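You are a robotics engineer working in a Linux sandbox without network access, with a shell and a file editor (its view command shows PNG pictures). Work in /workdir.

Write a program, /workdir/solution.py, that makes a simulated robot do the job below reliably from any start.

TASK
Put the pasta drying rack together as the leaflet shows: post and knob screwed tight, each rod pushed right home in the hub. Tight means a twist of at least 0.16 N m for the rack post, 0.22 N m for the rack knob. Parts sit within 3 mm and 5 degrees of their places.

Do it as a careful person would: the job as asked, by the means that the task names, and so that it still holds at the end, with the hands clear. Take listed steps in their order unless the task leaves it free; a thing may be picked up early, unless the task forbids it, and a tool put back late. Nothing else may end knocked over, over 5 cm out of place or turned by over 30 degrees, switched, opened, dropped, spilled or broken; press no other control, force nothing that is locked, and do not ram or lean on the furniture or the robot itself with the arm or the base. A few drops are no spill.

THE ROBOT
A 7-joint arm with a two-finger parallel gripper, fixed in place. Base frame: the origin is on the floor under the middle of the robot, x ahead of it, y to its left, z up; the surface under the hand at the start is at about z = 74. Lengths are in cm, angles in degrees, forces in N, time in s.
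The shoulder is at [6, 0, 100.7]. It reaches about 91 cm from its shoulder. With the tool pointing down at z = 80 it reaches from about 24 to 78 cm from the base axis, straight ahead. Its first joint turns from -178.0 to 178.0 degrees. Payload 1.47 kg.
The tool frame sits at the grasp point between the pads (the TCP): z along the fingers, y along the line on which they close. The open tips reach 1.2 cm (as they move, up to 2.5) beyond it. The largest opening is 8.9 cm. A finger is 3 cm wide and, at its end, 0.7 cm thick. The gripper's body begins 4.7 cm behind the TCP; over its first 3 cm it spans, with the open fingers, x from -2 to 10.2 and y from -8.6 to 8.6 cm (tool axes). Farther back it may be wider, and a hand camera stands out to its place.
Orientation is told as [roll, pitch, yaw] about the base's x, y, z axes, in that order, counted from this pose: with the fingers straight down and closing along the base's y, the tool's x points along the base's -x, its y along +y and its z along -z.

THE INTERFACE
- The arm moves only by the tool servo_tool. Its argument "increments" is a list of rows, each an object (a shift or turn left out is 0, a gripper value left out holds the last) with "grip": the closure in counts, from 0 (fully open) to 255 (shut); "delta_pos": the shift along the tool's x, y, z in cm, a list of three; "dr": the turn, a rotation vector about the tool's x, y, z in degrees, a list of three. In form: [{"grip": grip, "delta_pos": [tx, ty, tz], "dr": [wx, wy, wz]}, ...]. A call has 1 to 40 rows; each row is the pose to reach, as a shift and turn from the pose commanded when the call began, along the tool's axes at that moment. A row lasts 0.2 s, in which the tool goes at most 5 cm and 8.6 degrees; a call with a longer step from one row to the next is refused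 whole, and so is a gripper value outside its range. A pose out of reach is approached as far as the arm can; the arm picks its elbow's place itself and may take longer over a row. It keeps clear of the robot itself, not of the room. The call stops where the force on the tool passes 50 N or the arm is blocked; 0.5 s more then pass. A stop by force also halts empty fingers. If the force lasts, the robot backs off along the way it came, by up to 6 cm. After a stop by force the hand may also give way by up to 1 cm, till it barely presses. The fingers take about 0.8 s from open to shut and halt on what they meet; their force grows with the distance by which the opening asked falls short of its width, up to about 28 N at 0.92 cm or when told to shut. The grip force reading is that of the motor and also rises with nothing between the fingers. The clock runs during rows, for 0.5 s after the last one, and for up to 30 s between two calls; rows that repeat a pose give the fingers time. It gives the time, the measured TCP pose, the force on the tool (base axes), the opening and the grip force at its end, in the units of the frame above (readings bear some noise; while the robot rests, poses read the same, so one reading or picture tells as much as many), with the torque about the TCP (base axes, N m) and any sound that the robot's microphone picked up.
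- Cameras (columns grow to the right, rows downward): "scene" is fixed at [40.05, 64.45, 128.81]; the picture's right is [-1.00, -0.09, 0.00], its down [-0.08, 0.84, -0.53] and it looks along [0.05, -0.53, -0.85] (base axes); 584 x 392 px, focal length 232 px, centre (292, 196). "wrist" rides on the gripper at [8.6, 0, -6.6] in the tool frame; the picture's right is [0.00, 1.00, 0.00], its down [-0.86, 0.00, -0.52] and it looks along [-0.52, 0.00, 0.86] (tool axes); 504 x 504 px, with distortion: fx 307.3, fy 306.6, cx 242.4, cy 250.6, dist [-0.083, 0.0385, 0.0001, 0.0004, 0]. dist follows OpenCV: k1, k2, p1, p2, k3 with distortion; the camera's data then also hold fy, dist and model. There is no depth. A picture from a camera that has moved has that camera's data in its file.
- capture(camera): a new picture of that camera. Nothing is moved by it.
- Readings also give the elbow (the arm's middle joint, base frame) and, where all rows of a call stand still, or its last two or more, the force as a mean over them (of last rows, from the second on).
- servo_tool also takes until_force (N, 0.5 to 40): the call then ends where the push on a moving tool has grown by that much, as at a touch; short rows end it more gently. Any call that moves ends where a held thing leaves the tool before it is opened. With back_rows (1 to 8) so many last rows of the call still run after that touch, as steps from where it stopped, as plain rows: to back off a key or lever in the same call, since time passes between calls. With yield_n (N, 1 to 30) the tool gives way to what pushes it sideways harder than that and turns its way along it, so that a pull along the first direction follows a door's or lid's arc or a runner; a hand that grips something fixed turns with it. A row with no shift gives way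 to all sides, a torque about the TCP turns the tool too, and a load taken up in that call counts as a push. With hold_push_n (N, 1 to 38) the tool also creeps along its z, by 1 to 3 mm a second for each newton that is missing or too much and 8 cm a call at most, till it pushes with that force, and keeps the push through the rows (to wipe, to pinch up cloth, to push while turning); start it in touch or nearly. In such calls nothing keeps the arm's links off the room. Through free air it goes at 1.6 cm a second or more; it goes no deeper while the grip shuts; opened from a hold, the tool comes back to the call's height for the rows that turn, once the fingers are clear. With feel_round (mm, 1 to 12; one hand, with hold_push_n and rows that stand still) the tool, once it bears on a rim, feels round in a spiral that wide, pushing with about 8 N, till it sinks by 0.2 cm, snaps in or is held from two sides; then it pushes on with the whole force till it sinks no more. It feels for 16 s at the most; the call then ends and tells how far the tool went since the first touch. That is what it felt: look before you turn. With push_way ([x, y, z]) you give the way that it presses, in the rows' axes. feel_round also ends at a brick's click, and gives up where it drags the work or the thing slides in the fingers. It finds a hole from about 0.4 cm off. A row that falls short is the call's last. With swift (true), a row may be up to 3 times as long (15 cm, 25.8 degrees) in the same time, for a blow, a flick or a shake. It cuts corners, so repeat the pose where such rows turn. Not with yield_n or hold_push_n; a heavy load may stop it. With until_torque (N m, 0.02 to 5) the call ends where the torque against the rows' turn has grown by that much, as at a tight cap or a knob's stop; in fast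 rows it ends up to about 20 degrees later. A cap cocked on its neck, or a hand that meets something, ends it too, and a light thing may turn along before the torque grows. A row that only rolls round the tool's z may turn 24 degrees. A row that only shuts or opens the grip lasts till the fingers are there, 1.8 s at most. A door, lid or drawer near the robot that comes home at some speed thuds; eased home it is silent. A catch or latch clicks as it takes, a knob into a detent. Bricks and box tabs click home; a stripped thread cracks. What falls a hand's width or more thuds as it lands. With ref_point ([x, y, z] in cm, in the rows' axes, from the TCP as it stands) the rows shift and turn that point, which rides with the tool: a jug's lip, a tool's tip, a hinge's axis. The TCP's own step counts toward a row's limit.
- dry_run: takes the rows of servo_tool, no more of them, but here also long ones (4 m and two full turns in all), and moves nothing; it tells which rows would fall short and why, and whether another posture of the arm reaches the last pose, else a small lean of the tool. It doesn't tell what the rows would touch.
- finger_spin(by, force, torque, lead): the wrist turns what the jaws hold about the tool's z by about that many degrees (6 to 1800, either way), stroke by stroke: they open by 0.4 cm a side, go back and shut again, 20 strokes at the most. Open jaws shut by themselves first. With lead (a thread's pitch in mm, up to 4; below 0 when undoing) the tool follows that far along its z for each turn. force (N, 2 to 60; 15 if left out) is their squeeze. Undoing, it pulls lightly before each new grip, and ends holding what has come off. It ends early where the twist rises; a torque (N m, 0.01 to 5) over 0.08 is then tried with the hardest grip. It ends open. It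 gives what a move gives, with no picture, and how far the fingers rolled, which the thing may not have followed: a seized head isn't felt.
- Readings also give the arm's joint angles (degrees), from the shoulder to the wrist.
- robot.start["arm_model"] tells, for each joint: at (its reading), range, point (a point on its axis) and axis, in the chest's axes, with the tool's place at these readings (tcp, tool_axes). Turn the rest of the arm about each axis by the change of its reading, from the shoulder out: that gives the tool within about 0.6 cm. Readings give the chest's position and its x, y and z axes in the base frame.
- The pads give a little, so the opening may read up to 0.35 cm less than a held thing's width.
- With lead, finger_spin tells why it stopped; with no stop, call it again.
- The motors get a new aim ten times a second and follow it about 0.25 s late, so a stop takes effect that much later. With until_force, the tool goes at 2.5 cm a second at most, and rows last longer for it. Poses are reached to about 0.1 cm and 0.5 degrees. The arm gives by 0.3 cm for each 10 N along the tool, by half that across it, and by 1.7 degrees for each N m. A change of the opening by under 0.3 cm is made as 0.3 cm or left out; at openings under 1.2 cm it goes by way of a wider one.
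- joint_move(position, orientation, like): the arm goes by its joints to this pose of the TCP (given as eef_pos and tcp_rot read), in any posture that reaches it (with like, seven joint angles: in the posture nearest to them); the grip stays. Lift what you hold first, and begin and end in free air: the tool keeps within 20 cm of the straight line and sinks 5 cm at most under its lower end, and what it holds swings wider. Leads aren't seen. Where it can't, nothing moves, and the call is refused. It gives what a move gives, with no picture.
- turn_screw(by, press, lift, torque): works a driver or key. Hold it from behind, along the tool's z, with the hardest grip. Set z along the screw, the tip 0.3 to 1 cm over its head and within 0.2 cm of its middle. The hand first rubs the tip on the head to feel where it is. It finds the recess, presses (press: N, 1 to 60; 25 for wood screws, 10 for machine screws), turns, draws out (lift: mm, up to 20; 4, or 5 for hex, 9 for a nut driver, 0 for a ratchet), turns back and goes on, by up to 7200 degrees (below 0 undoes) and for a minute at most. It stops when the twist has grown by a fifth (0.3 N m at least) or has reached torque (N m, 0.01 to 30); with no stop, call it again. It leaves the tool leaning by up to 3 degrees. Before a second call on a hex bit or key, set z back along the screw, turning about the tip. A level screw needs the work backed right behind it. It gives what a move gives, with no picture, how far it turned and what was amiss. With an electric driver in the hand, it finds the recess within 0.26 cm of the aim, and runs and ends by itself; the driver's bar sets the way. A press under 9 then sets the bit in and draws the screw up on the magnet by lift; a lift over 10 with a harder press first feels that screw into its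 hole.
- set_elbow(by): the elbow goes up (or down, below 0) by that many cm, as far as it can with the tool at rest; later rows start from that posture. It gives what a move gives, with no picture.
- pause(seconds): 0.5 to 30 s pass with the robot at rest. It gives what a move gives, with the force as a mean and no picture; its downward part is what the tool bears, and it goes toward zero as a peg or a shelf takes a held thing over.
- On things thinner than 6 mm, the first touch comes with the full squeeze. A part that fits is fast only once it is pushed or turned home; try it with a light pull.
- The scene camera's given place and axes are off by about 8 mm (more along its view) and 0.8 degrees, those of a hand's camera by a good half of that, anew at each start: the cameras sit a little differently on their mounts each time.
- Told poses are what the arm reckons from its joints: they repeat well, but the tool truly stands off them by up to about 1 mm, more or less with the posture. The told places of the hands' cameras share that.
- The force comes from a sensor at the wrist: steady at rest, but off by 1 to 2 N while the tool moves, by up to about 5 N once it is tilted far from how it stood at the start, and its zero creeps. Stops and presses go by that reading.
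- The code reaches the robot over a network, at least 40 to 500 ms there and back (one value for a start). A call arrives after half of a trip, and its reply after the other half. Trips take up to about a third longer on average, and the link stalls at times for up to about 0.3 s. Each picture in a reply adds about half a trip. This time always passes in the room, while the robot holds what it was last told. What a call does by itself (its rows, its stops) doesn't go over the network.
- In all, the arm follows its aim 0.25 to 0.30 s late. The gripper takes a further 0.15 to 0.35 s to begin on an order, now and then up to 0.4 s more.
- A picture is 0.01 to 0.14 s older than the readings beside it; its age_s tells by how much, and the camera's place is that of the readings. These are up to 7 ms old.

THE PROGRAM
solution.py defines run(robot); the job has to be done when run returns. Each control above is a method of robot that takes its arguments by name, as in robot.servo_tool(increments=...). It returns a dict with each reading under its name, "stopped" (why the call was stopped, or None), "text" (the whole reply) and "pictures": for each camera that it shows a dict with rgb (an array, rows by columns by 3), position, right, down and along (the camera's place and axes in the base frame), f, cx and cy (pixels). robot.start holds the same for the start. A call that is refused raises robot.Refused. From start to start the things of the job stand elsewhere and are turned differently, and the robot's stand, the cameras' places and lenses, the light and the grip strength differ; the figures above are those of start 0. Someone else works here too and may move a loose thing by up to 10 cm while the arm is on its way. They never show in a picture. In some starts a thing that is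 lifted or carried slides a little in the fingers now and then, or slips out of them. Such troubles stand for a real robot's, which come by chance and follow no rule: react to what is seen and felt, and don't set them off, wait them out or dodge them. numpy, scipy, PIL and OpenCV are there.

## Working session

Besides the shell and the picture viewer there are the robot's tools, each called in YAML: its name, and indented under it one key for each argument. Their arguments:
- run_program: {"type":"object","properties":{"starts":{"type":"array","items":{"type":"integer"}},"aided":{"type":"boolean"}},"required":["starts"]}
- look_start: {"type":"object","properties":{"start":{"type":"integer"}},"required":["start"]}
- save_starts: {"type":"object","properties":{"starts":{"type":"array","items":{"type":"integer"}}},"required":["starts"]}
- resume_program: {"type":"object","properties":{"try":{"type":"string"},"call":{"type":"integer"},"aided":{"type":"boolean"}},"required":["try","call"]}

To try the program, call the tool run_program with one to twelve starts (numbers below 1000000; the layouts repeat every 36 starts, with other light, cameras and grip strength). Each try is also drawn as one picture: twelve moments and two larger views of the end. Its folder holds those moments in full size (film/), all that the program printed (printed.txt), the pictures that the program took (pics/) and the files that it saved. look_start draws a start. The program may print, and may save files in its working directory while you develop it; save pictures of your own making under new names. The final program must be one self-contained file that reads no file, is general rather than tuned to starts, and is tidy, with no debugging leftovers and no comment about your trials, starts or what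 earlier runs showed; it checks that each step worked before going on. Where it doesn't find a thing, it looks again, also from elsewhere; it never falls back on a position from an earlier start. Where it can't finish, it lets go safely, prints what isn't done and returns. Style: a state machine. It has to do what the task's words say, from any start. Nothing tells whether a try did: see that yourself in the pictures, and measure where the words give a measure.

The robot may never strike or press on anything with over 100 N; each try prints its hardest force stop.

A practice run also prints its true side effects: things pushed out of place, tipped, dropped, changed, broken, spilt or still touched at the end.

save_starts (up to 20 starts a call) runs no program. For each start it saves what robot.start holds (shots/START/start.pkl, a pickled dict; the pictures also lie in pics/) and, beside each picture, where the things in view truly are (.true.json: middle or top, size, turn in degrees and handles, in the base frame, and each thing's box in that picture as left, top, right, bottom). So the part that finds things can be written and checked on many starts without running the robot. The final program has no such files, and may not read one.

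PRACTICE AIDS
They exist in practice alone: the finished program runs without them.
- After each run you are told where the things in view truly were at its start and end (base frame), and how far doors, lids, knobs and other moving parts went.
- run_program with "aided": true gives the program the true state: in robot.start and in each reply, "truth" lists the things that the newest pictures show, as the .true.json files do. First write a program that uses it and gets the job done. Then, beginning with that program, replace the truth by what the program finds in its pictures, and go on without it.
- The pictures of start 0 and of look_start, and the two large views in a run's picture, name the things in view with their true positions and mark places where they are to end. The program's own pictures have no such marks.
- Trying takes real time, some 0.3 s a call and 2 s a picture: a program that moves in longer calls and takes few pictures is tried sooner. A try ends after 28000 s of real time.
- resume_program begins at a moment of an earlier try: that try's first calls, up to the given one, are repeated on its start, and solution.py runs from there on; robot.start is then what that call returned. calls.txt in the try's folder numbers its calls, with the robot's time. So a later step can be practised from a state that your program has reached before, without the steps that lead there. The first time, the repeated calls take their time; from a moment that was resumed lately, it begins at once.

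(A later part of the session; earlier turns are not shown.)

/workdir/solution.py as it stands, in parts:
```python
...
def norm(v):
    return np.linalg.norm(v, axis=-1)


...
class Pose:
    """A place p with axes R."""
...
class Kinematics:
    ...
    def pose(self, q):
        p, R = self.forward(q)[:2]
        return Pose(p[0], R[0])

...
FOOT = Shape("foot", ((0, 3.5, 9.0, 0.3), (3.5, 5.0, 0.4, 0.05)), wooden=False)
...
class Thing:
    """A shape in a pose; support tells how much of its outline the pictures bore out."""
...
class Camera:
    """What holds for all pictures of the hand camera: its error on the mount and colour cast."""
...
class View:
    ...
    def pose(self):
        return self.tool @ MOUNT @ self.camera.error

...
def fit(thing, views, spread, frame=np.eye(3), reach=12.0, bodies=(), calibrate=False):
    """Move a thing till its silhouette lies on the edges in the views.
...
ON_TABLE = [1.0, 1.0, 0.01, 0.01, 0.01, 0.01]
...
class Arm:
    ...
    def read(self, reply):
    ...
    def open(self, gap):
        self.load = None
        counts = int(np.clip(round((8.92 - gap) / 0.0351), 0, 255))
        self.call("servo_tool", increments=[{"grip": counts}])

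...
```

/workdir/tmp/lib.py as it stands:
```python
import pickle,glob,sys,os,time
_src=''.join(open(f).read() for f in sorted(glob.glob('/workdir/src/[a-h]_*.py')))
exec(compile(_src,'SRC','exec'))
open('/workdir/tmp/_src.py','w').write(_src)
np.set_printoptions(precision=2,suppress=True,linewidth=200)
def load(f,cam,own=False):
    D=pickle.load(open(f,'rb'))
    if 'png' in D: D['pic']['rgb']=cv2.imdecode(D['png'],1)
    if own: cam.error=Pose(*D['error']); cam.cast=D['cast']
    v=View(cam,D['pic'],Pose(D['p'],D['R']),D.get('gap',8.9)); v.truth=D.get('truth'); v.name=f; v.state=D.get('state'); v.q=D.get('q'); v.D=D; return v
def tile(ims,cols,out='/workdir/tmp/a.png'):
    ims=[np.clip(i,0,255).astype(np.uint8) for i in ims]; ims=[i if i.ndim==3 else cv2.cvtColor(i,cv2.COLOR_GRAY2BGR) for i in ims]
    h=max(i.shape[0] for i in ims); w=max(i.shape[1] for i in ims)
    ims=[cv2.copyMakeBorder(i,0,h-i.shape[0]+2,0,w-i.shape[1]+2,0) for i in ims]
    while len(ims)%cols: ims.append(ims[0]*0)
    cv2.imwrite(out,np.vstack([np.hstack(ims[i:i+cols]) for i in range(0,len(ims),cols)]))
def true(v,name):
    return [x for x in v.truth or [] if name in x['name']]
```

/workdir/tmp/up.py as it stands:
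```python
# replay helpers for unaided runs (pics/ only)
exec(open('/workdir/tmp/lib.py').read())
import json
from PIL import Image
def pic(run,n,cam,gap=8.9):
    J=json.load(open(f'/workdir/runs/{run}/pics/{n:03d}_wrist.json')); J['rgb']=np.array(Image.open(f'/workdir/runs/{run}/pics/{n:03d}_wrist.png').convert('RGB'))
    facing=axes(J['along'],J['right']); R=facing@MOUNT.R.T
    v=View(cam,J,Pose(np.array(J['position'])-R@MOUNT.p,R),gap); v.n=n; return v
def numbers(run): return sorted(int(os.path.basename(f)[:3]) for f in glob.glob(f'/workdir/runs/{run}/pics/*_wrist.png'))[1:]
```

```bash
cd /workdir && cp tmp/final_033.py solution.py && md5sum solution.py && grep -v " jm " runs/039_start231/printed.txt | cut -c1-170 | tail -32
```

```text
b94016c259f06a032b8463e466e81b79  solution.py
    fit foot v6 s0.95 [44.87  6.37 76.5 ] tilt 0.0 az 141.6 err [ 0.07  0.07 -0.  ] tilt 0
    camera [-0.51  0.14  0.95] [ 0.01 -0.1   0.01]
TAKE_STOCK call 21 t=37 cpu=9
    identify hub v6 s0.99 [ 46.72 -15.38  76.75] tilt 1.3 az 168.4 err [ 0.12 -0.08 -0.35] tilt 0 yaw -87
    identify post v6 s0.89 [70.19 -4.96 75.37] tilt 90.0 az -38.4 err [ 0.09  0.04 -0.13] tilt 90
    identify rod v6 s0.89 [50.9  39.63 76.45] tilt 90.8 az 142.9 err [ 0.    0.13 -0.15] tilt 90 yaw 53
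    identify rod v6 s0.94 [58.16 49.21 76.49] tilt 90.7 az 142.8 err [ 0.06  0.11 -0.11] tilt 90 yaw 53
    identify rod v6 s0.90 [48.52 36.41 76.45] tilt 90.3 az 143.0 err [ 0.02  0.11 -0.15] tilt 90 yaw 53
    identify rod v6 s0.94 [55.74 46.01 76.47] tilt 90.5 az 142.9 err [ 0.04  0.11 -0.13] tilt 90 yaw 53
    identify rod v6 s0.93 [60.59 52.39 76.52] tilt 90.1 az 143.0 err [ 0.09  0.09 -0.08] tilt 90 yaw 53
    identify rod v6 s0.90 [53.34 42.81 76.46] tilt 90.4 az 143.0 err [ 0.04  0.11 -0.14] tilt 90 yaw 53
    identify knob v6 s0.84 [ 36.65 -12.03  76.45] tilt 1.7 az 66.8 err [ 0.05 -0.13 -0.25] tilt 0
LOCATE call 21 t=37 cpu=12
    identify post v12 s0.86 [70.08 -4.95 75.52] tilt 90.0 az -38.3 err [-0.02  0.05  0.02] tilt 90
    plan mount grip [1.74 0.   7.31] lean 65 open 4.6 cost 1.5 2.2 1.3 [ -25   65   35   46  -12   93 -145] [ 35  30   0 103 -37 102 -29]
PICK call 27 t=52 cpu=14
    track post v13 s0.99 [70.04 -4.99 75.52] tilt 90.0 az -38.4 err [-0.06  0.01  0.02] tilt 90
    fit post v14 s0.98 [70.03 -4.99 75.53] tilt 90.0 az -38.4 err [-0.07  0.01  0.03] tilt 90
    fit post v15 s0.99 [69.97 -4.9  80.52] tilt 89.9 az -38.4 err [-0.03  0.    0.02] tilt 90
      load moved [ 0.01 -0.03  0.02] 0.2 deg
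MOUNT call 35 t=68 cpu=15
    fit foot v16 s0.79 [44.64  6.05 76.51] tilt 0.0 az -110.0 err [-0.16 -0.25  0.01] tilt 0
    fit post v16 s0.98 [44.77  6.34 93.74] tilt 0.3 az -10.2 err [0.07 0.04 0.04] tilt 0
      load moved [ 0.02 -0.   -0.03] 0.2 deg
    fit foot v17 s0.89 [44.68  6.18 76.51] tilt 0.0 az -108.4 err [-0.12 -0.12  0.01] tilt 0
    fit post v17 s0.92 [44.83  6.25 91.43] tilt 0.5 az 175.8 err [ 0.03  0.05 -0.07] tilt 1
      load moved [-0.01 -0.   -0.02] 0.1 deg
    #42 [45.28, 8.04, 85.41] F [-0.5, 0.0, 0.4] gap 3.01 ["stopped in row 18: touch 
    pushed post short -0.04
    track post v18 s0.98 [44.78  6.35 89.86] tilt 0.1 az -52.5 err [-0.02  0.05 -0.04] tilt 0
                                                                                                                                                                          
END setbacks 0 stack 1 rods 0 t=84 cpu=15
```

run_program:
  starts: [243,244,245,246,247,248,249,250,251,252,253,254]
  aided: false

```text
start 243: the program ran to its end; ended at 746 s after 322 calls; force stops 0; side effects: none; picture: runs/040_start243/film.png
truly, at the start (base frame, cm): marble foot middle [51.1, 10.4, 76.5], turned 28.0 degrees; rack hub middle [49.4, -18.9, 77.0], turned 39.0 degrees; drying rod middle [41.3, 46.8, 76.6], turned 89.0 degrees; drying rod middle [41.2, 42.8, 76.6], turned 89.0 degrees; drying rod middle [41.1, 38.8, 76.6], turned 89.0 degrees; drying rod middle [41.0, 34.8, 76.6], turned 89.0 degrees; drying rod middle [40.9, 30.8, 76.6], turned 89.0 degrees; drying rod middle [40.8, 26.8, 76.6], turned 89.0 degrees; rack post middle [61.6, -14.7, 76.0], turned 48.0 degrees; rack knob middle [35.0, -24.9, 76.7], turned -119.0 degrees; rod board middle [41.1,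 36.9, 75.3], turned -91.0 degrees
truly, at the end (base frame, cm): marble foot middle [51.1, 10.4, 76.5], turned 28.0 degrees; rack hub middle [51.1, 10.4, 97.8], turned 137.0 degrees; drying rod middle [43.9, 17.3, 96.6], turned -125.0 degrees; drying rod middle [53.5, 20.2, 96.6], turned 175.0 degrees; drying rod middle [41.5, 7.8, 96.6], turned 96.0 degrees; drying rod middle [60.6, 13.2, 96.6], turned 115.0 degrees; drying rod middle [48.9, 0.8, 96.6], turned -5.0 degrees; drying rod middle [58.3, 3.6, 96.6], turned 55.0 degrees; rack post middle [51.1, 10.4, 89.4], turned 74.0 degrees; rack knob middle [51.1, 10.4, 101.8], turned -66.0 degrees
The rack is put together.

start 244: the program ran to its end; ended at 845 s after 346 calls; force stops 0; side effects: none; picture: runs/040_start244/film.png
truly, at the start (base frame, cm): marble foot middle [60.7, 19.6, 76.5], turned 38.0 degrees; rack hub middle [51.2, -13.2, 77.1], turned -7.0 degrees; drying rod middle [52.6, 58.8, 76.6], turned 113.0 degrees; drying rod middle [54.2, 55.1, 76.6], turned 113.0 degrees; drying rod middle [55.7, 51.4, 76.6], turned 113.0 degrees; drying rod middle [57.3, 47.8, 76.6], turned 113.0 degrees; drying rod middle [58.8, 44.1, 76.6], turned 113.0 degrees; drying rod middle [60.4, 40.4, 76.6], turned 113.0 degrees; rack post middle [64.7, -7.6, 76.3], turned 41.0 degrees; rack knob middle [46.2, -22.8, 76.7], turned 110.0 degrees
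truly, at the end (base frame, cm): marble foot middle [60.7, 19.6, 76.5], turned 38.0 degrees; rack hub middle [60.7, 19.6, 97.8], turned 26.0 degrees; drying rod middle [61.4, 29.5, 96.6], turned -175.0 degrees; drying rod middle [52.5, 25.2, 96.6], turned -115.0 degrees; drying rod middle [69.6, 24.0, 96.6], turned 125.0 degrees; drying rod middle [51.7, 15.5, 96.6], turned 106.0 degrees; drying rod middle [69.0, 14.2, 96.6], turned 66.0 degrees; drying rod middle [60.1, 9.7, 96.6], turned 6.0 degrees; rack post middle [60.7, 19.6, 89.4], turned -56.0 degrees; rack knob middle [60.7, 19.6, 101.8], turned 140.0 degrees
The rack is put together.

start 245: the program ran to its end; ended at 745 s after 312 calls; force stops 0; side effects: none; picture: runs/040_start245/film.png
truly, at the start (base frame, cm): marble foot middle [49.5, 3.9, 76.5], turned -33.0 degrees; rack hub middle [39.4, -21.6, 77.0], turned -4.0 degrees; drying rod middle [33.7, 42.0, 76.6], turned 117.0 degrees; drying rod middle [35.5, 38.5, 76.6], turned 117.0 degrees; drying rod middle [37.3, 34.9, 76.6], turned 117.0 degrees; drying rod middle [39.1, 31.3, 76.6], turned 117.0 degrees; drying rod middle [40.9, 27.8, 76.6], turned 117.0 degrees; drying rod middle [42.7, 24.2, 76.6], turned 117.0 degrees; rack post middle [56.9, -22.4, 75.5], turned -73.0 degrees; rack knob middle [35.8, -37.8, 75.8], turned 110.0 degrees; pasta rack leaflet middle [73.2, -6.9, 87.3], turned -90.0 degrees; hub board middle [39.2, -28.9, 75.9], turned -90.0 degrees
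truly, at the end (base frame, cm): marble foot middle [49.5, 3.9, 76.5], turned -33.0 degrees; rack hub middle [49.5, 3.9, 97.8], turned 84.0 degrees; drying rod middle [50.4, 13.8, 96.6], turned -177.0 degrees; drying rod middle [41.4, 9.6, 96.6], turned -117.0 degrees; drying rod middle [58.5, 8.1, 96.6], turned 124.0 degrees; drying rod middle [40.4, -0.2, 96.6], turned 106.0 degrees; drying rod middle [57.5, -1.9, 96.6], turned 63.0 degrees; drying rod middle [48.6, -6.0, 96.6], turned 4.0 degrees; rack post middle [49.5, 3.9, 89.4], turned -57.0 degrees; rack knob middle [49.5, 3.9, 101.8], turned 173.0 degrees
The rack is put together.

start 246: the program ran to its end; ended at 839 s after 316 calls; force stops 0; side effects: none; picture: runs/040_start246/film.png
truly, at the start (base frame, cm): marble foot middle [56.1, 11.4, 76.5], turned 45.0 degrees; rack hub middle [44.4, -27.2, 77.1], turned -175.0 degrees; drying rod middle [38.7, 53.9, 76.6], turned 101.0 degrees; drying rod middle [39.5, 50.0, 76.6], turned 101.0 degrees; drying rod middle [40.3, 46.1, 76.6], turned 101.0 degrees; drying rod middle [41.1, 42.2, 76.6], turned 101.0 degrees; drying rod middle [41.9, 38.2, 76.6], turned 101.0 degrees; drying rod middle [42.7, 34.3, 76.6], turned 101.0 degrees; rack post middle [56.7, -20.6, 76.4], turned 137.0 degrees; rack knob middle [48.5, -6.8, 75.8], turned 112.0 degrees; rod board middle [40.7, 44.2, 75.3], turned -79.0 degrees
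truly, at the end (base frame, cm): marble foot middle [56.1, 11.4, 76.5], turned 45.0 degrees; rack hub middle [56.1, 11.4, 97.8], turned -130.0 degrees; drying rod middle [52.7, 20.7, 96.6], turned -151.0 degrees; drying rod middle [46.3, 13.1, 96.7], turned -97.0 degrees; drying rod middle [62.4, 19.0, 96.6], turned 149.0 degrees; drying rod middle [49.7, 3.8, 96.6], turned -31.0 degrees; drying rod middle [65.9, 9.7, 96.6], turned 89.0 degrees; drying rod middle [59.6, 2.1, 96.6], turned 29.0 degrees; rack post middle [56.1, 11.4, 89.4], turned -46.0 degrees; rack knob middle [56.1, 11.4, 101.8], turned 141.0 degrees
The rack is put together.

start 247: the program ran to its end; ended at 816 s after 317 calls; force stops 0; side effects: none; picture: runs/040_start247/film.png
truly, at the start (base frame, cm): marble foot middle [51.4, -1.2, 76.5], turned 178.0 degrees; rack hub middle [48.5, -28.4, 77.1], turned -62.0 degrees; drying rod middle [54.4, 36.3, 76.6], turned 67.0 degrees; drying rod middle [52.9, 32.6, 76.6], turned 67.0 degrees; drying rod middle [51.3, 28.9, 76.6], turned 67.0 degrees; drying rod middle [49.8, 25.2, 76.6], turned 67.0 degrees; drying rod middle [48.2, 21.6, 76.6], turned 67.0 degrees; drying rod middle [46.7, 17.9, 76.6], turned 67.0 degrees; rack post middle [63.2, -21.8, 76.3], turned -45.0 degrees; rack knob middle [36.0, -23.2, 76.7], turned -8.0 degrees; hub board middle [47.8, -24.0, 75.9], turned -91.0 degrees; rod board middle [50.6, 27.2, 75.3], turned -113.0 degrees
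truly, at the end (base frame, cm): marble foot middle [51.4, -1.2, 76.5], turned 178.0 degrees; rack hub middle [51.4, -1.2, 97.8], turned -25.0 degrees; drying rod middle [50.4, 8.7, 96.6], turned -166.0 degrees; drying rod middle [59.4, 4.7, 96.6], turned 134.0 degrees; drying rod middle [42.3, 2.9, 96.6], turned -106.0 degrees; drying rod middle [43.2, -6.8, 96.6], turned -47.0 degrees; drying rod middle [60.4, -5.2, 96.6], turned 74.0 degrees; drying rod middle [52.4, -11.0, 96.6], turned 15.0 degrees; rack post middle [51.4, -1.2, 89.4], turned 56.0 degrees; rack knob middle [51.4, -1.2, 101.8], turned 30.0 degrees
The rack is put together.

start 248: the program ran to its end; ended at 743 s after 320 calls; force stops 0; side effects: none; picture: runs/040_start248/film.png
truly, at the start (base frame, cm): marble foot middle [58.6, 8.8, 76.5], turned 35.0 degrees; rack hub middle [58.5, -17.2, 76.9], turned -64.0 degrees; drying rod middle [59.4, 48.5, 76.6], turned 109.0 degrees; drying rod middle [60.7, 44.7, 76.6], turned 109.0 degrees; drying rod middle [62.0, 40.9, 76.6], turned 109.0 degrees; drying rod middle [63.4, 37.1, 76.6], turned 109.0 degrees; drying rod middle [64.7, 33.4, 76.6], turned 109.0 degrees; drying rod middle [66.0, 29.6, 76.6], turned 109.0 degrees; rack post middle [67.7, -14.7, 76.1], turned 135.0 degrees; rack knob middle [45.8, -27.2, 76.7], turned -110.0 degrees; hub board middle [57.3, -24.7, 75.9], turned -95.0 degrees
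truly, at the end (base frame, cm): marble foot middle [58.6, 8.8, 76.5], turned 35.0 degrees; rack hub middle [58.6, 8.8, 97.8], turned -142.0 degrees; drying rod middle [57.4, 18.6, 96.6], turned -164.0 degrees; drying rod middle [66.4, 14.9, 96.6], turned 137.0 degrees; drying rod middle [49.5, 12.6, 96.6], turned -104.0 degrees; drying rod middle [67.8, 5.0, 96.6], turned 76.0 degrees; drying rod middle [50.7, 2.9, 96.6], turned -45.0 degrees; drying rod middle [60.0, -1.1, 96.6], turned 16.0 degrees; rack post middle [58.6, 8.8, 89.4], turned 118.0 degrees; rack knob middle [58.6, 8.8, 101.8], turned -79.0 degrees
The rack is put together.

start 249: the program ran to its end; ended at 726 s after 318 calls; force stops 0; side effects: none; picture: runs/040_start249/film.png
truly, at the start (base frame, cm): marble foot middle [50.5, 8.2, 76.5], turned -24.0 degrees; rack hub middle [50.8, -29.0, 77.1], turned -177.0 degrees; drying rod middle [52.6, 47.8, 76.6], turned 117.0 degrees; drying rod middle [54.4, 44.2, 76.6], turned 117.0 degrees; drying rod middle [56.2, 40.7, 76.6], turned 117.0 degrees; drying rod middle [58.0, 37.1, 76.6], turned 117.0 degrees; drying rod middle [59.8, 33.5, 76.6], turned 117.0 degrees; drying rod middle [61.7, 30.0, 76.6], turned 117.0 degrees; rack post middle [67.2, -20.5, 76.4], turned 129.0 degrees; rack knob middle [38.4, -17.9, 75.8], turned -88.0 degrees
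truly, at the end (base frame, cm): marble foot middle [50.5, 8.2, 76.5], turned -24.0 degrees; rack hub middle [50.5, 8.2, 97.8], turned -132.0 degrees; drying rod middle [47.4, 17.6, 96.6], turned -153.0 degrees; drying rod middle [57.1, 15.5, 96.6], turned 146.0 degrees; drying rod middle [60.2, 6.1, 96.6], turned 87.0 degrees; drying rod middle [40.8, 10.3, 96.6], turned -94.0 degrees; drying rod middle [53.5, -1.2, 96.6], turned 27.0 degrees; drying rod middle [43.8, 0.8, 96.6], turned -33.0 degrees; rack post middle [50.5, 8.2, 89.4], turned 64.0 degrees; rack knob middle [50.5, 8.2, 101.8], turned -57.0 degrees
The rack is put together.

start 250: the program ran to its end; ended at 912 s after 407 calls; force stops 0; side effects: none; picture: runs/040_start250/film.png
truly, at the start (base frame, cm): marble foot middle [55.2, 10.4, 76.5], turned -25.0 degrees; rack hub middle [51.4, -19.1, 77.1], turned 67.0 degrees; drying rod middle [43.5, 51.2, 76.6], turned 122.0 degrees; drying rod middle [45.6, 47.8, 76.6], turned 122.0 degrees; drying rod middle [47.7, 44.4, 76.6], turned 122.0 degrees; drying rod middle [49.8, 41.0, 76.6], turned 122.0 degrees; drying rod middle [51.9, 37.6, 76.6], turned 122.0 degrees; drying rod middle [54.0, 34.2, 76.6], turned 122.0 degrees; rack post middle [62.7, -7.8, 75.5], turned 40.0 degrees; rack knob middle [42.0, -6.9, 75.8], turned 93.0 degrees; rod board middle [48.7, 42.8, 75.3], turned -58.0 degrees
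truly, at the end (base frame, cm): marble foot middle [55.2, 10.4, 76.5], turned -25.0 degrees; rack hub middle [55.2, 10.4, 97.8], turned 113.0 degrees; drying rod middle [51.4, 19.5, 96.6], turned -149.0 degrees; drying rod middle [61.2, 18.3, 96.6], turned 151.0 degrees; drying rod middle [45.4, 11.7, 96.6], turned -89.0 degrees; drying rod middle [65.0, 9.1, 96.6], turned 91.0 degrees; drying rod middle [49.2, 2.5, 96.6], turned -29.0 degrees; drying rod middle [59.0, 1.2, 96.6], turned 31.0 degrees; rack post middle [55.2, 10.4, 89.4], turned 57.0 degrees; rack knob middle [55.2, 10.4, 101.8], turned -113.0 degrees
MOUNT: the post has left the fingers
The rack is put together.

start 251: the program ran to its end; ended at 861 s after 343 calls; force stops 0; side effects: none; picture: runs/040_start251/film.png
truly, at the start (base frame, cm): marble foot middle [49.5, 10.4, 76.5], turned 18.0 degrees; rack hub middle [51.9, -11.6, 76.8], turned 121.0 degrees; drying rod middle [55.6, 52.8, 76.6], turned 85.0 degrees; drying rod middle [55.3, 48.8, 76.6], turned 85.0 degrees; drying rod middle [55.0, 44.8, 76.6], turned 85.0 degrees; drying rod middle [54.6, 40.8, 76.6], turned 85.0 degrees; drying rod middle [54.3, 36.9, 76.6], turned 85.0 degrees; drying rod middle [54.0, 32.9, 76.6], turned 85.0 degrees; rack post middle [71.5, -19.0, 75.9], turned 55.0 degrees; rack knob middle [41.0, -15.4, 76.7], turned 28.0 degrees; hub board middle [53.4, -19.9, 75.9], turned -88.0 degrees
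truly, at the end (base frame, cm): marble foot middle [49.5, 10.4, 76.5], turned 18.0 degrees; rack hub middle [49.4, 10.4, 97.8], turned 46.0 degrees; drying rod middle [46.8, 19.9, 96.6], turned -156.0 degrees; drying rod middle [56.3, 17.5, 96.6], turned 145.0 degrees; drying rod middle [39.8, 12.8, 96.6], turned -95.0 degrees; drying rod middle [59.0, 8.1, 96.6], turned 85.0 degrees; drying rod middle [42.5, 3.2, 96.6], turned -35.0 degrees; drying rod middle [52.1, 0.8, 96.6], turned 25.0 degrees; rack post middle [49.5, 10.4, 89.4], turned -52.0 degrees; rack knob middle [49.5, 10.4, 101.8], turned 65.0 degrees
PICK: the knob isn't seen between the fingers
The rack is put together.

start 252: the program ran to its end; ended at 750 s after 332 calls; force stops 0; side effects: none; picture: runs/040_start252/film.png
truly, at the start (base frame, cm): marble foot middle [52.8, 21.2, 76.5], turned -163.0 degrees; rack hub middle [50.9, -22.0, 77.1], turned -126.0 degrees; drying rod middle [47.1, 59.3, 76.6], turned 119.0 degrees; drying rod middle [49.1, 55.8, 76.6], turned 119.0 degrees; drying rod middle [51.0, 52.3, 76.6], turned 119.0 degrees; drying rod middle [53.0, 48.8, 76.6], turned 119.0 degrees; drying rod middle [54.9, 45.3, 76.6], turned 119.0 degrees; drying rod middle [56.9, 41.8, 76.6], turned 119.0 degrees; rack post middle [65.5, -5.0, 75.9], turned 55.0 degrees; rack knob middle [40.6, -22.0, 76.7], turned 129.0 degrees; hub board middle [48.3, -18.5, 75.9], turned -86.0 degrees
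truly, at the end (base frame, cm): marble foot middle [52.8, 21.2, 76.5], turned -163.0 degrees; rack hub middle [52.8, 21.2, 97.8], turned -67.0 degrees; drying rod middle [48.9, 30.3, 96.6], turned -148.0 degrees; drying rod middle [58.7, 29.2, 96.6], turned 153.0 degrees; drying rod middle [42.9, 22.2, 96.6], turned -87.0 degrees; drying rod middle [62.7, 20.1, 96.6], turned 92.0 degrees; drying rod middle [56.8, 12.1, 96.6], turned 32.0 degrees; drying rod middle [46.9, 13.3, 96.6], turned -28.0 degrees; rack post middle [52.8, 21.2, 89.4], turned -44.0 degrees; rack knob middle [52.8, 21.2, 101.8], turned -179.0 degrees
The rack is put together.

start 253: the program ran to its end; ended at 805 s after 354 calls; force stops 0; side effects: none; picture: runs/040_start253/film.png
truly, at the start (base frame, cm): marble foot middle [44.7, 4.0, 76.5], turned -46.0 degrees; rack hub middle [48.3, -16.4, 77.1], turned 66.0 degrees; drying rod middle [51.3, 45.4, 76.6], turned 58.0 degrees; drying rod middle [49.2, 42.0, 76.6], turned 58.0 degrees; drying rod middle [47.0, 38.7, 76.6], turned 58.0 degrees; drying rod middle [44.9, 35.3, 76.6], turned 58.0 degrees; drying rod middle [42.8, 31.9, 76.6], turned 58.0 degrees; drying rod middle [40.6, 28.5, 76.6], turned 58.0 degrees; rack post middle [65.4, -8.6, 75.5], turned -46.0 degrees; rack knob middle [35.3, -18.9, 76.7], turned -29.0 degrees; rod board middle [46.0, 37.0, 75.3], turned -122.0 degrees
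truly, at the end (base frame, cm): marble foot middle [47.2, 11.9, 76.5], turned -47.0 degrees; rack hub middle [47.3, 12.0, 97.8], turned 97.0 degrees; drying rod middle [46.1, 21.8, 96.6], turned -165.0 degrees; drying rod middle [55.2, 17.9, 96.6], turned 135.0 degrees; drying rod middle [38.2, 16.0, 96.6], turned -105.0 degrees; drying rod middle [39.5, 5.9, 96.6], turned 120.0 degrees; drying rod middle [56.4, 8.1, 96.6], turned 75.0 degrees; drying rod middle [48.4, 2.1, 96.6], turned 15.0 degrees; rack post middle [47.2, 11.9, 89.4], turned 85.0 degrees; rack knob middle [47.2, 11.9, 101.8], turned 3.0 degrees
MOUNT: the rack isn't where it was
The rack is put together.

start 254: the program ran to its end; ended at 780 s after 338 calls; force stops 0; side effects: none; picture: runs/040_start254/film.png
truly, at the start (base frame, cm): marble foot middle [48.2, -2.1, 76.5], turned -94.0 degrees; rack hub middle [41.4, -21.4, 77.1], turned -41.0 degrees; drying rod middle [44.8, 40.7, 76.6], turned 75.0 degrees; drying rod middle [43.7, 36.9, 76.6], turned 75.0 degrees; drying rod middle [42.6, 33.0, 76.6], turned 75.0 degrees; drying rod middle [41.6, 29.2, 76.6], turned 75.0 degrees; drying rod middle [40.5, 25.3, 76.6], turned 75.0 degrees; drying rod middle [39.4, 21.5, 76.6], turned 75.0 degrees; rack post middle [55.0, -25.8, 75.5], turned 95.0 degrees; rack knob middle [25.1, -32.8, 75.8], turned 106.0 degrees; rod board middle [42.1, 31.2, 75.3], turned -105.0 degrees; pasta rack leaflet middle [72.5, -2.7, 87.3], turned -80.0 degrees
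truly, at the end (base frame, cm): marble foot middle [48.2, -2.2, 76.5], turned -94.0 degrees; rack hub middle [48.2, -2.2, 97.8], turned 10.0 degrees; drying rod middle [51.7, 7.1, 96.6], turned 168.0 degrees; drying rod middle [41.9, 5.5, 96.6], turned -132.0 degrees; drying rod middle [38.4, -3.6, 96.6], turned 89.0 degrees; drying rod middle [58.0, -0.5, 96.6], turned 108.0 degrees; drying rod middle [44.7, -11.5, 96.6], turned -12.0 degrees; drying rod middle [54.5, -9.9, 96.6], turned 48.0 degrees; rack post middle [48.2, -2.2, 89.4], turned -57.0 degrees; rack knob middle [48.2, -2.2, 101.8], turned -162.0 degrees
PICK: the fingers met something on their way to the hub
The rack is put together.
```

```bash
cd /workdir && md5sum solution.py runs/040_start254/solution.py; python3 - <<'E'
import numpy as np
D={
231:((44.8,6.3),[(48.5,15.5),(38.7,14.2),(54.6,7.8),(35.0,4.8),(50.9,-1.5),(41.1,-2.8)]),
232:((58.1,4.0),[(60.0,13.7),(50.6,10.5),(67.5,7.2),(48.7,0.7),(65.5,-2.5),(56.2,-5.8)]),
233:((53.7,8.8),[(51.3,18.4),(60.8,15.8),(44.2,11.5),(63.3,6.1),(46.7,1.9),(56.2,-0.8)]),
234:((46.5,10.6),[(48.3,20.4),(39.0,17.1),(55.9,13.9),(37.1,7.4),(44.7,0.9),(54.1,4.2)]),
235:((54.3,-2.8),[(60.8,4.7),(51.1,6.5),(64.1,-4.6),(44.6,-1.1),(57.6,-12.2),(48.0,-10.4)]),
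236:((45.9,11.7),[(40.8,20.3),(50.7,20.4),(36.0,11.7),(55.8,11.8),(41.1,3.1),(51.0,3.2)]),
237:((44.8,9.4),[(44.1,19.3),(53.0,14.9),(35.9,13.9),(53.7,5.0),(36.3,4.2),(45.3,-0.5)]),
238:((58.5,14.7),[(54.2,23.7),(64.0,23.0),(48.6,15.4),(53.1,6.4),(68.4,14.3),(62.9,5.8)]),
239:((52.8,-2.1),[(53.9,7.8),(44.8,3.8),(43.7,-6.0),(61.9,1.9),(51.7,-12.0),(60.9,-7.8)]),
240:((52.9,20.1),[(54.7,29.9),(45.4,26.6),(62.2,23.4),(43.6,16.7),(51.1,10.4),(60.4,13.7)]),
241:((51.4,10.1),[(54.8,19.4),(45.1,17.8),(61.1,11.8),(41.6,8.7),(57.6,2.4),(47.9,0.8)]),
242:((54.5,20.2),[(56.0,30.0),(46.9,26.6),(63.7,23.8),(45.3,16.5),(62.2,14.0),(52.9,10.4)]),
243:((51.1,10.4),[(43.9,17.3),(53.5,20.2),(41.5,7.8),(60.6,13.2),(48.9,0.8),(58.3,3.6)]),
244:((60.7,19.6),[(61.4,29.5),(52.5,25.2),(69.6,24.0),(51.7,15.5),(69.0,14.2),(60.1,9.7)]),
245:((49.5,3.9),[(50.4,13.8),(41.4,9.6),(58.5,8.1),(40.4,-0.2),(57.5,-1.9),(48.6,-6.0)]),
246:((56.1,11.4),[(52.7,20.7),(46.3,13.1),(62.4,19.0),(49.7,3.8),(65.9,9.7),(59.6,2.1)]),
247:((51.4,-1.2),[(50.4,8.7),(59.4,4.7),(42.3,2.9),(43.2,-6.8),(60.4,-5.2),(52.4,-11.0)]),
248:((58.6,8.8),[(57.4,18.6),(66.4,14.9),(49.5,12.6),(67.8,5.0),(50.7,2.9),(60.0,-1.1)]),
249:((50.5,8.2),[(47.4,17.6),(57.1,15.5),(60.2,6.1),(40.8,10.3),(53.5,-1.2),(43.8,0.8)]),
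250:((55.2,10.4),[(51.4,19.5),(61.2,18.3),(45.4,11.7),(65.0,9.1),(49.2,2.5),(59.0,1.2)]),
251:((49.4,10.4),[(46.8,19.9),(56.3,17.5),(39.8,12.8),(59.0,8.1),(42.5,3.2),(52.1,0.8)]),
252:((52.8,21.2),[(48.9,30.3),(58.7,29.2),(42.9,22.2),(62.7,20.1),(56.8,12.1),(46.9,13.3)]),
253:((47.3,12.0),[(46.1,21.8),(55.2,17.9),(38.2,16.0),(39.5,5.9),(56.4,8.1),(48.4,2.1)]),
254:((48.2,-2.2),[(51.7,7.1),(41.9,5.5),(38.4,-3.6),(58.0,-0.5),(44.7,-11.5),(54.5,-9.9)])}
R={k:np.linalg.norm(np.array(r)-c,axis=1) for k,(c,r) in D.items()}
print({k:(round(float(v.min()),2),round(float(v.max()),2)) for k,v in R.items()})
E
cat > tmp/q4.py <<'E'
exec(open('/workdir/tmp/up.py').read())
run,a,b='040_start253',(44.7,4.0),(47.2,11.9)
cam=Camera()
for n in numbers(run)[8:19]:
    v=pic(run,n,cam)
    s=[fit(Thing(FOOT,Pose([*c,74])),[v],ON_TABLE,reach=10) for c in (a,b)]
    print('  pic',n,'tcp',v.tool.p.round(0),'old %.2f new %.2f'%tuple(t.support*(norm(t.pose.p[:2]-c)<1.5) for t,c in zip(s,(a,b))))
run='040_start254'
for n in numbers(run)[18:34]:
    print(n,pic(run,n,cam).tool.p.round(1),end='; ')
E
python3 tmp/q4.py
```

```text
b94016c259f06a032b8463e466e81b79  solution.py
b94016c259f06a032b8463e466e81b79  runs/040_start254/solution.py
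{231: (9.82, 9.98), 232: (9.85, 9.98), 233: (9.83, 9.97), 234: (9.87, 9.96), 235: (9.84, 9.96), 236: (9.85, 10.0), 237: (9.87, 9.97), 238: (9.9, 9.97), 239: (9.9, 9.96), 240: (9.86, 9.96), 241: (9.85, 9.95), 242: (9.88, 9.94), 243: (9.85, 10.09), 244: (9.89, 9.93), 245: (9.88, 9.98), 246: (9.87, 9.95), 247: (9.85, 9.98), 248: (9.86, 10.0), 249: (9.84, 9.98), 250: (9.86, 9.95), 251: (9.85, 9.97), 252: (9.86, 9.96), 253: (9.86, 9.96), 254: (9.9, 9.95)}
  pic 22 tcp [44.  6. 90.] old 0.94 new 0.14
  pic 25 tcp [52. -5. 84.] old 0.26 new 0.91
  pic 28 tcp [ 66. -16.  91.] old 0.46 new 0.87
  pic 30 tcp [68. -1. 91.] old 0.44 new 0.00
  pic 34 tcp [ 66. -10.  84.] old 0.43 new 0.00
  pic 37 tcp [64. -8. 77.] old 0.26 new 0.00
  pic 40 tcp [64. -8. 82.] old 0.24 new 0.00
  pic 44 tcp [46.  2. 92.] old 0.16 new 0.71
  pic 55 tcp [ 36.  13. 116.] old 0.30 new 0.95
  pic 58 tcp [ 37. -13. 116.] old 0.34 new 0.95
  pic 60 tcp [ 54. -26. 116.] old 0.44 new 0.86
60 [ 48.3  -2.3 104.3]; 91 [ 49.2 -10.1 116.5]; 94 [ 50.    5.4 116.5]; 97 [ 38.9 -24.5  88.3]; 99 [ 44.8 -23.5  88.3]; 103 [ 41.4 -21.5  87. ]; 111 [ 36.3  13.  116.4]; 113 [ 37.3 -13.5 116.4]; 115 [ 50.9 -16.8 116.4]; 117 [ 53.4   3.7 116.4]; 119 [ 50.1  25.4 116.4]; 122 [ 43.5  47.8 116.4]; 125 [ 35.3 -28.2  88.3]; 128 [ 41.2 -28.1  88.3]; 131 [ 38.2 -25.6  87.1]; 133 [ 38.2 -25.6  80.1]; 
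```

View /workdir/runs/040_start253/film.png

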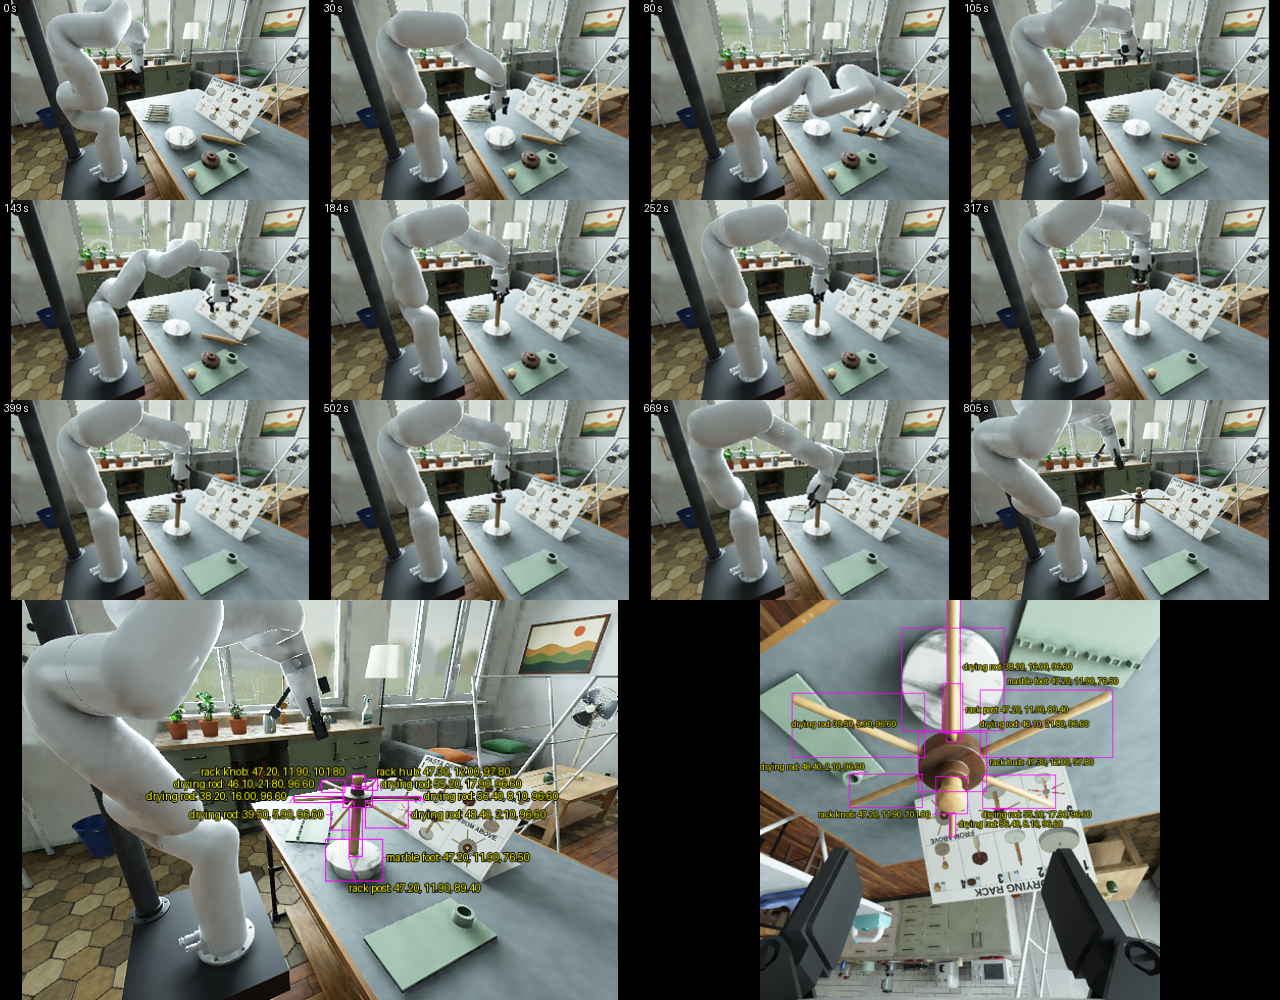

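View /workdir/runs/040_start254/film.png

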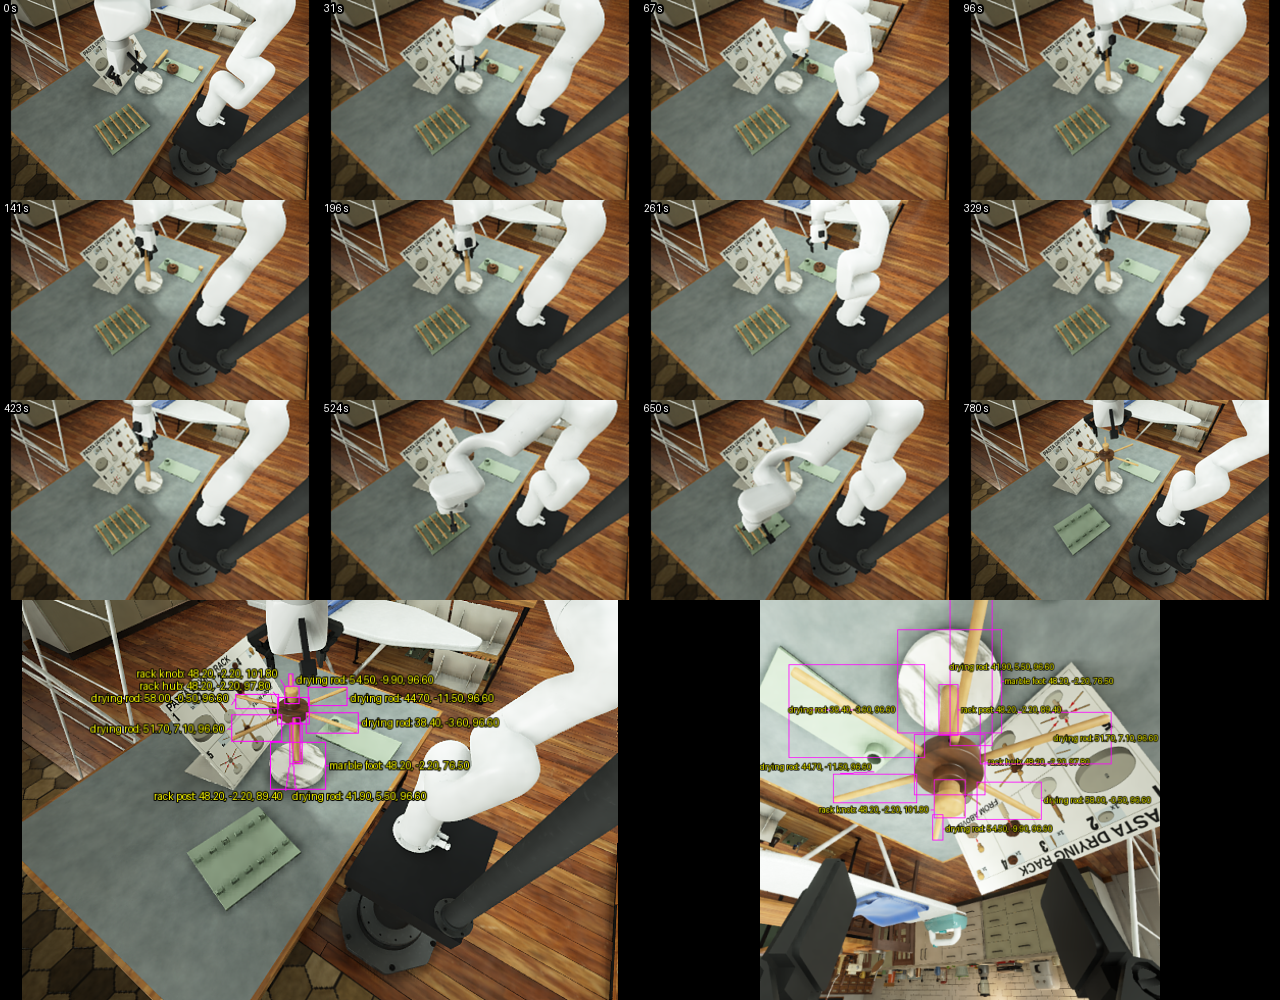

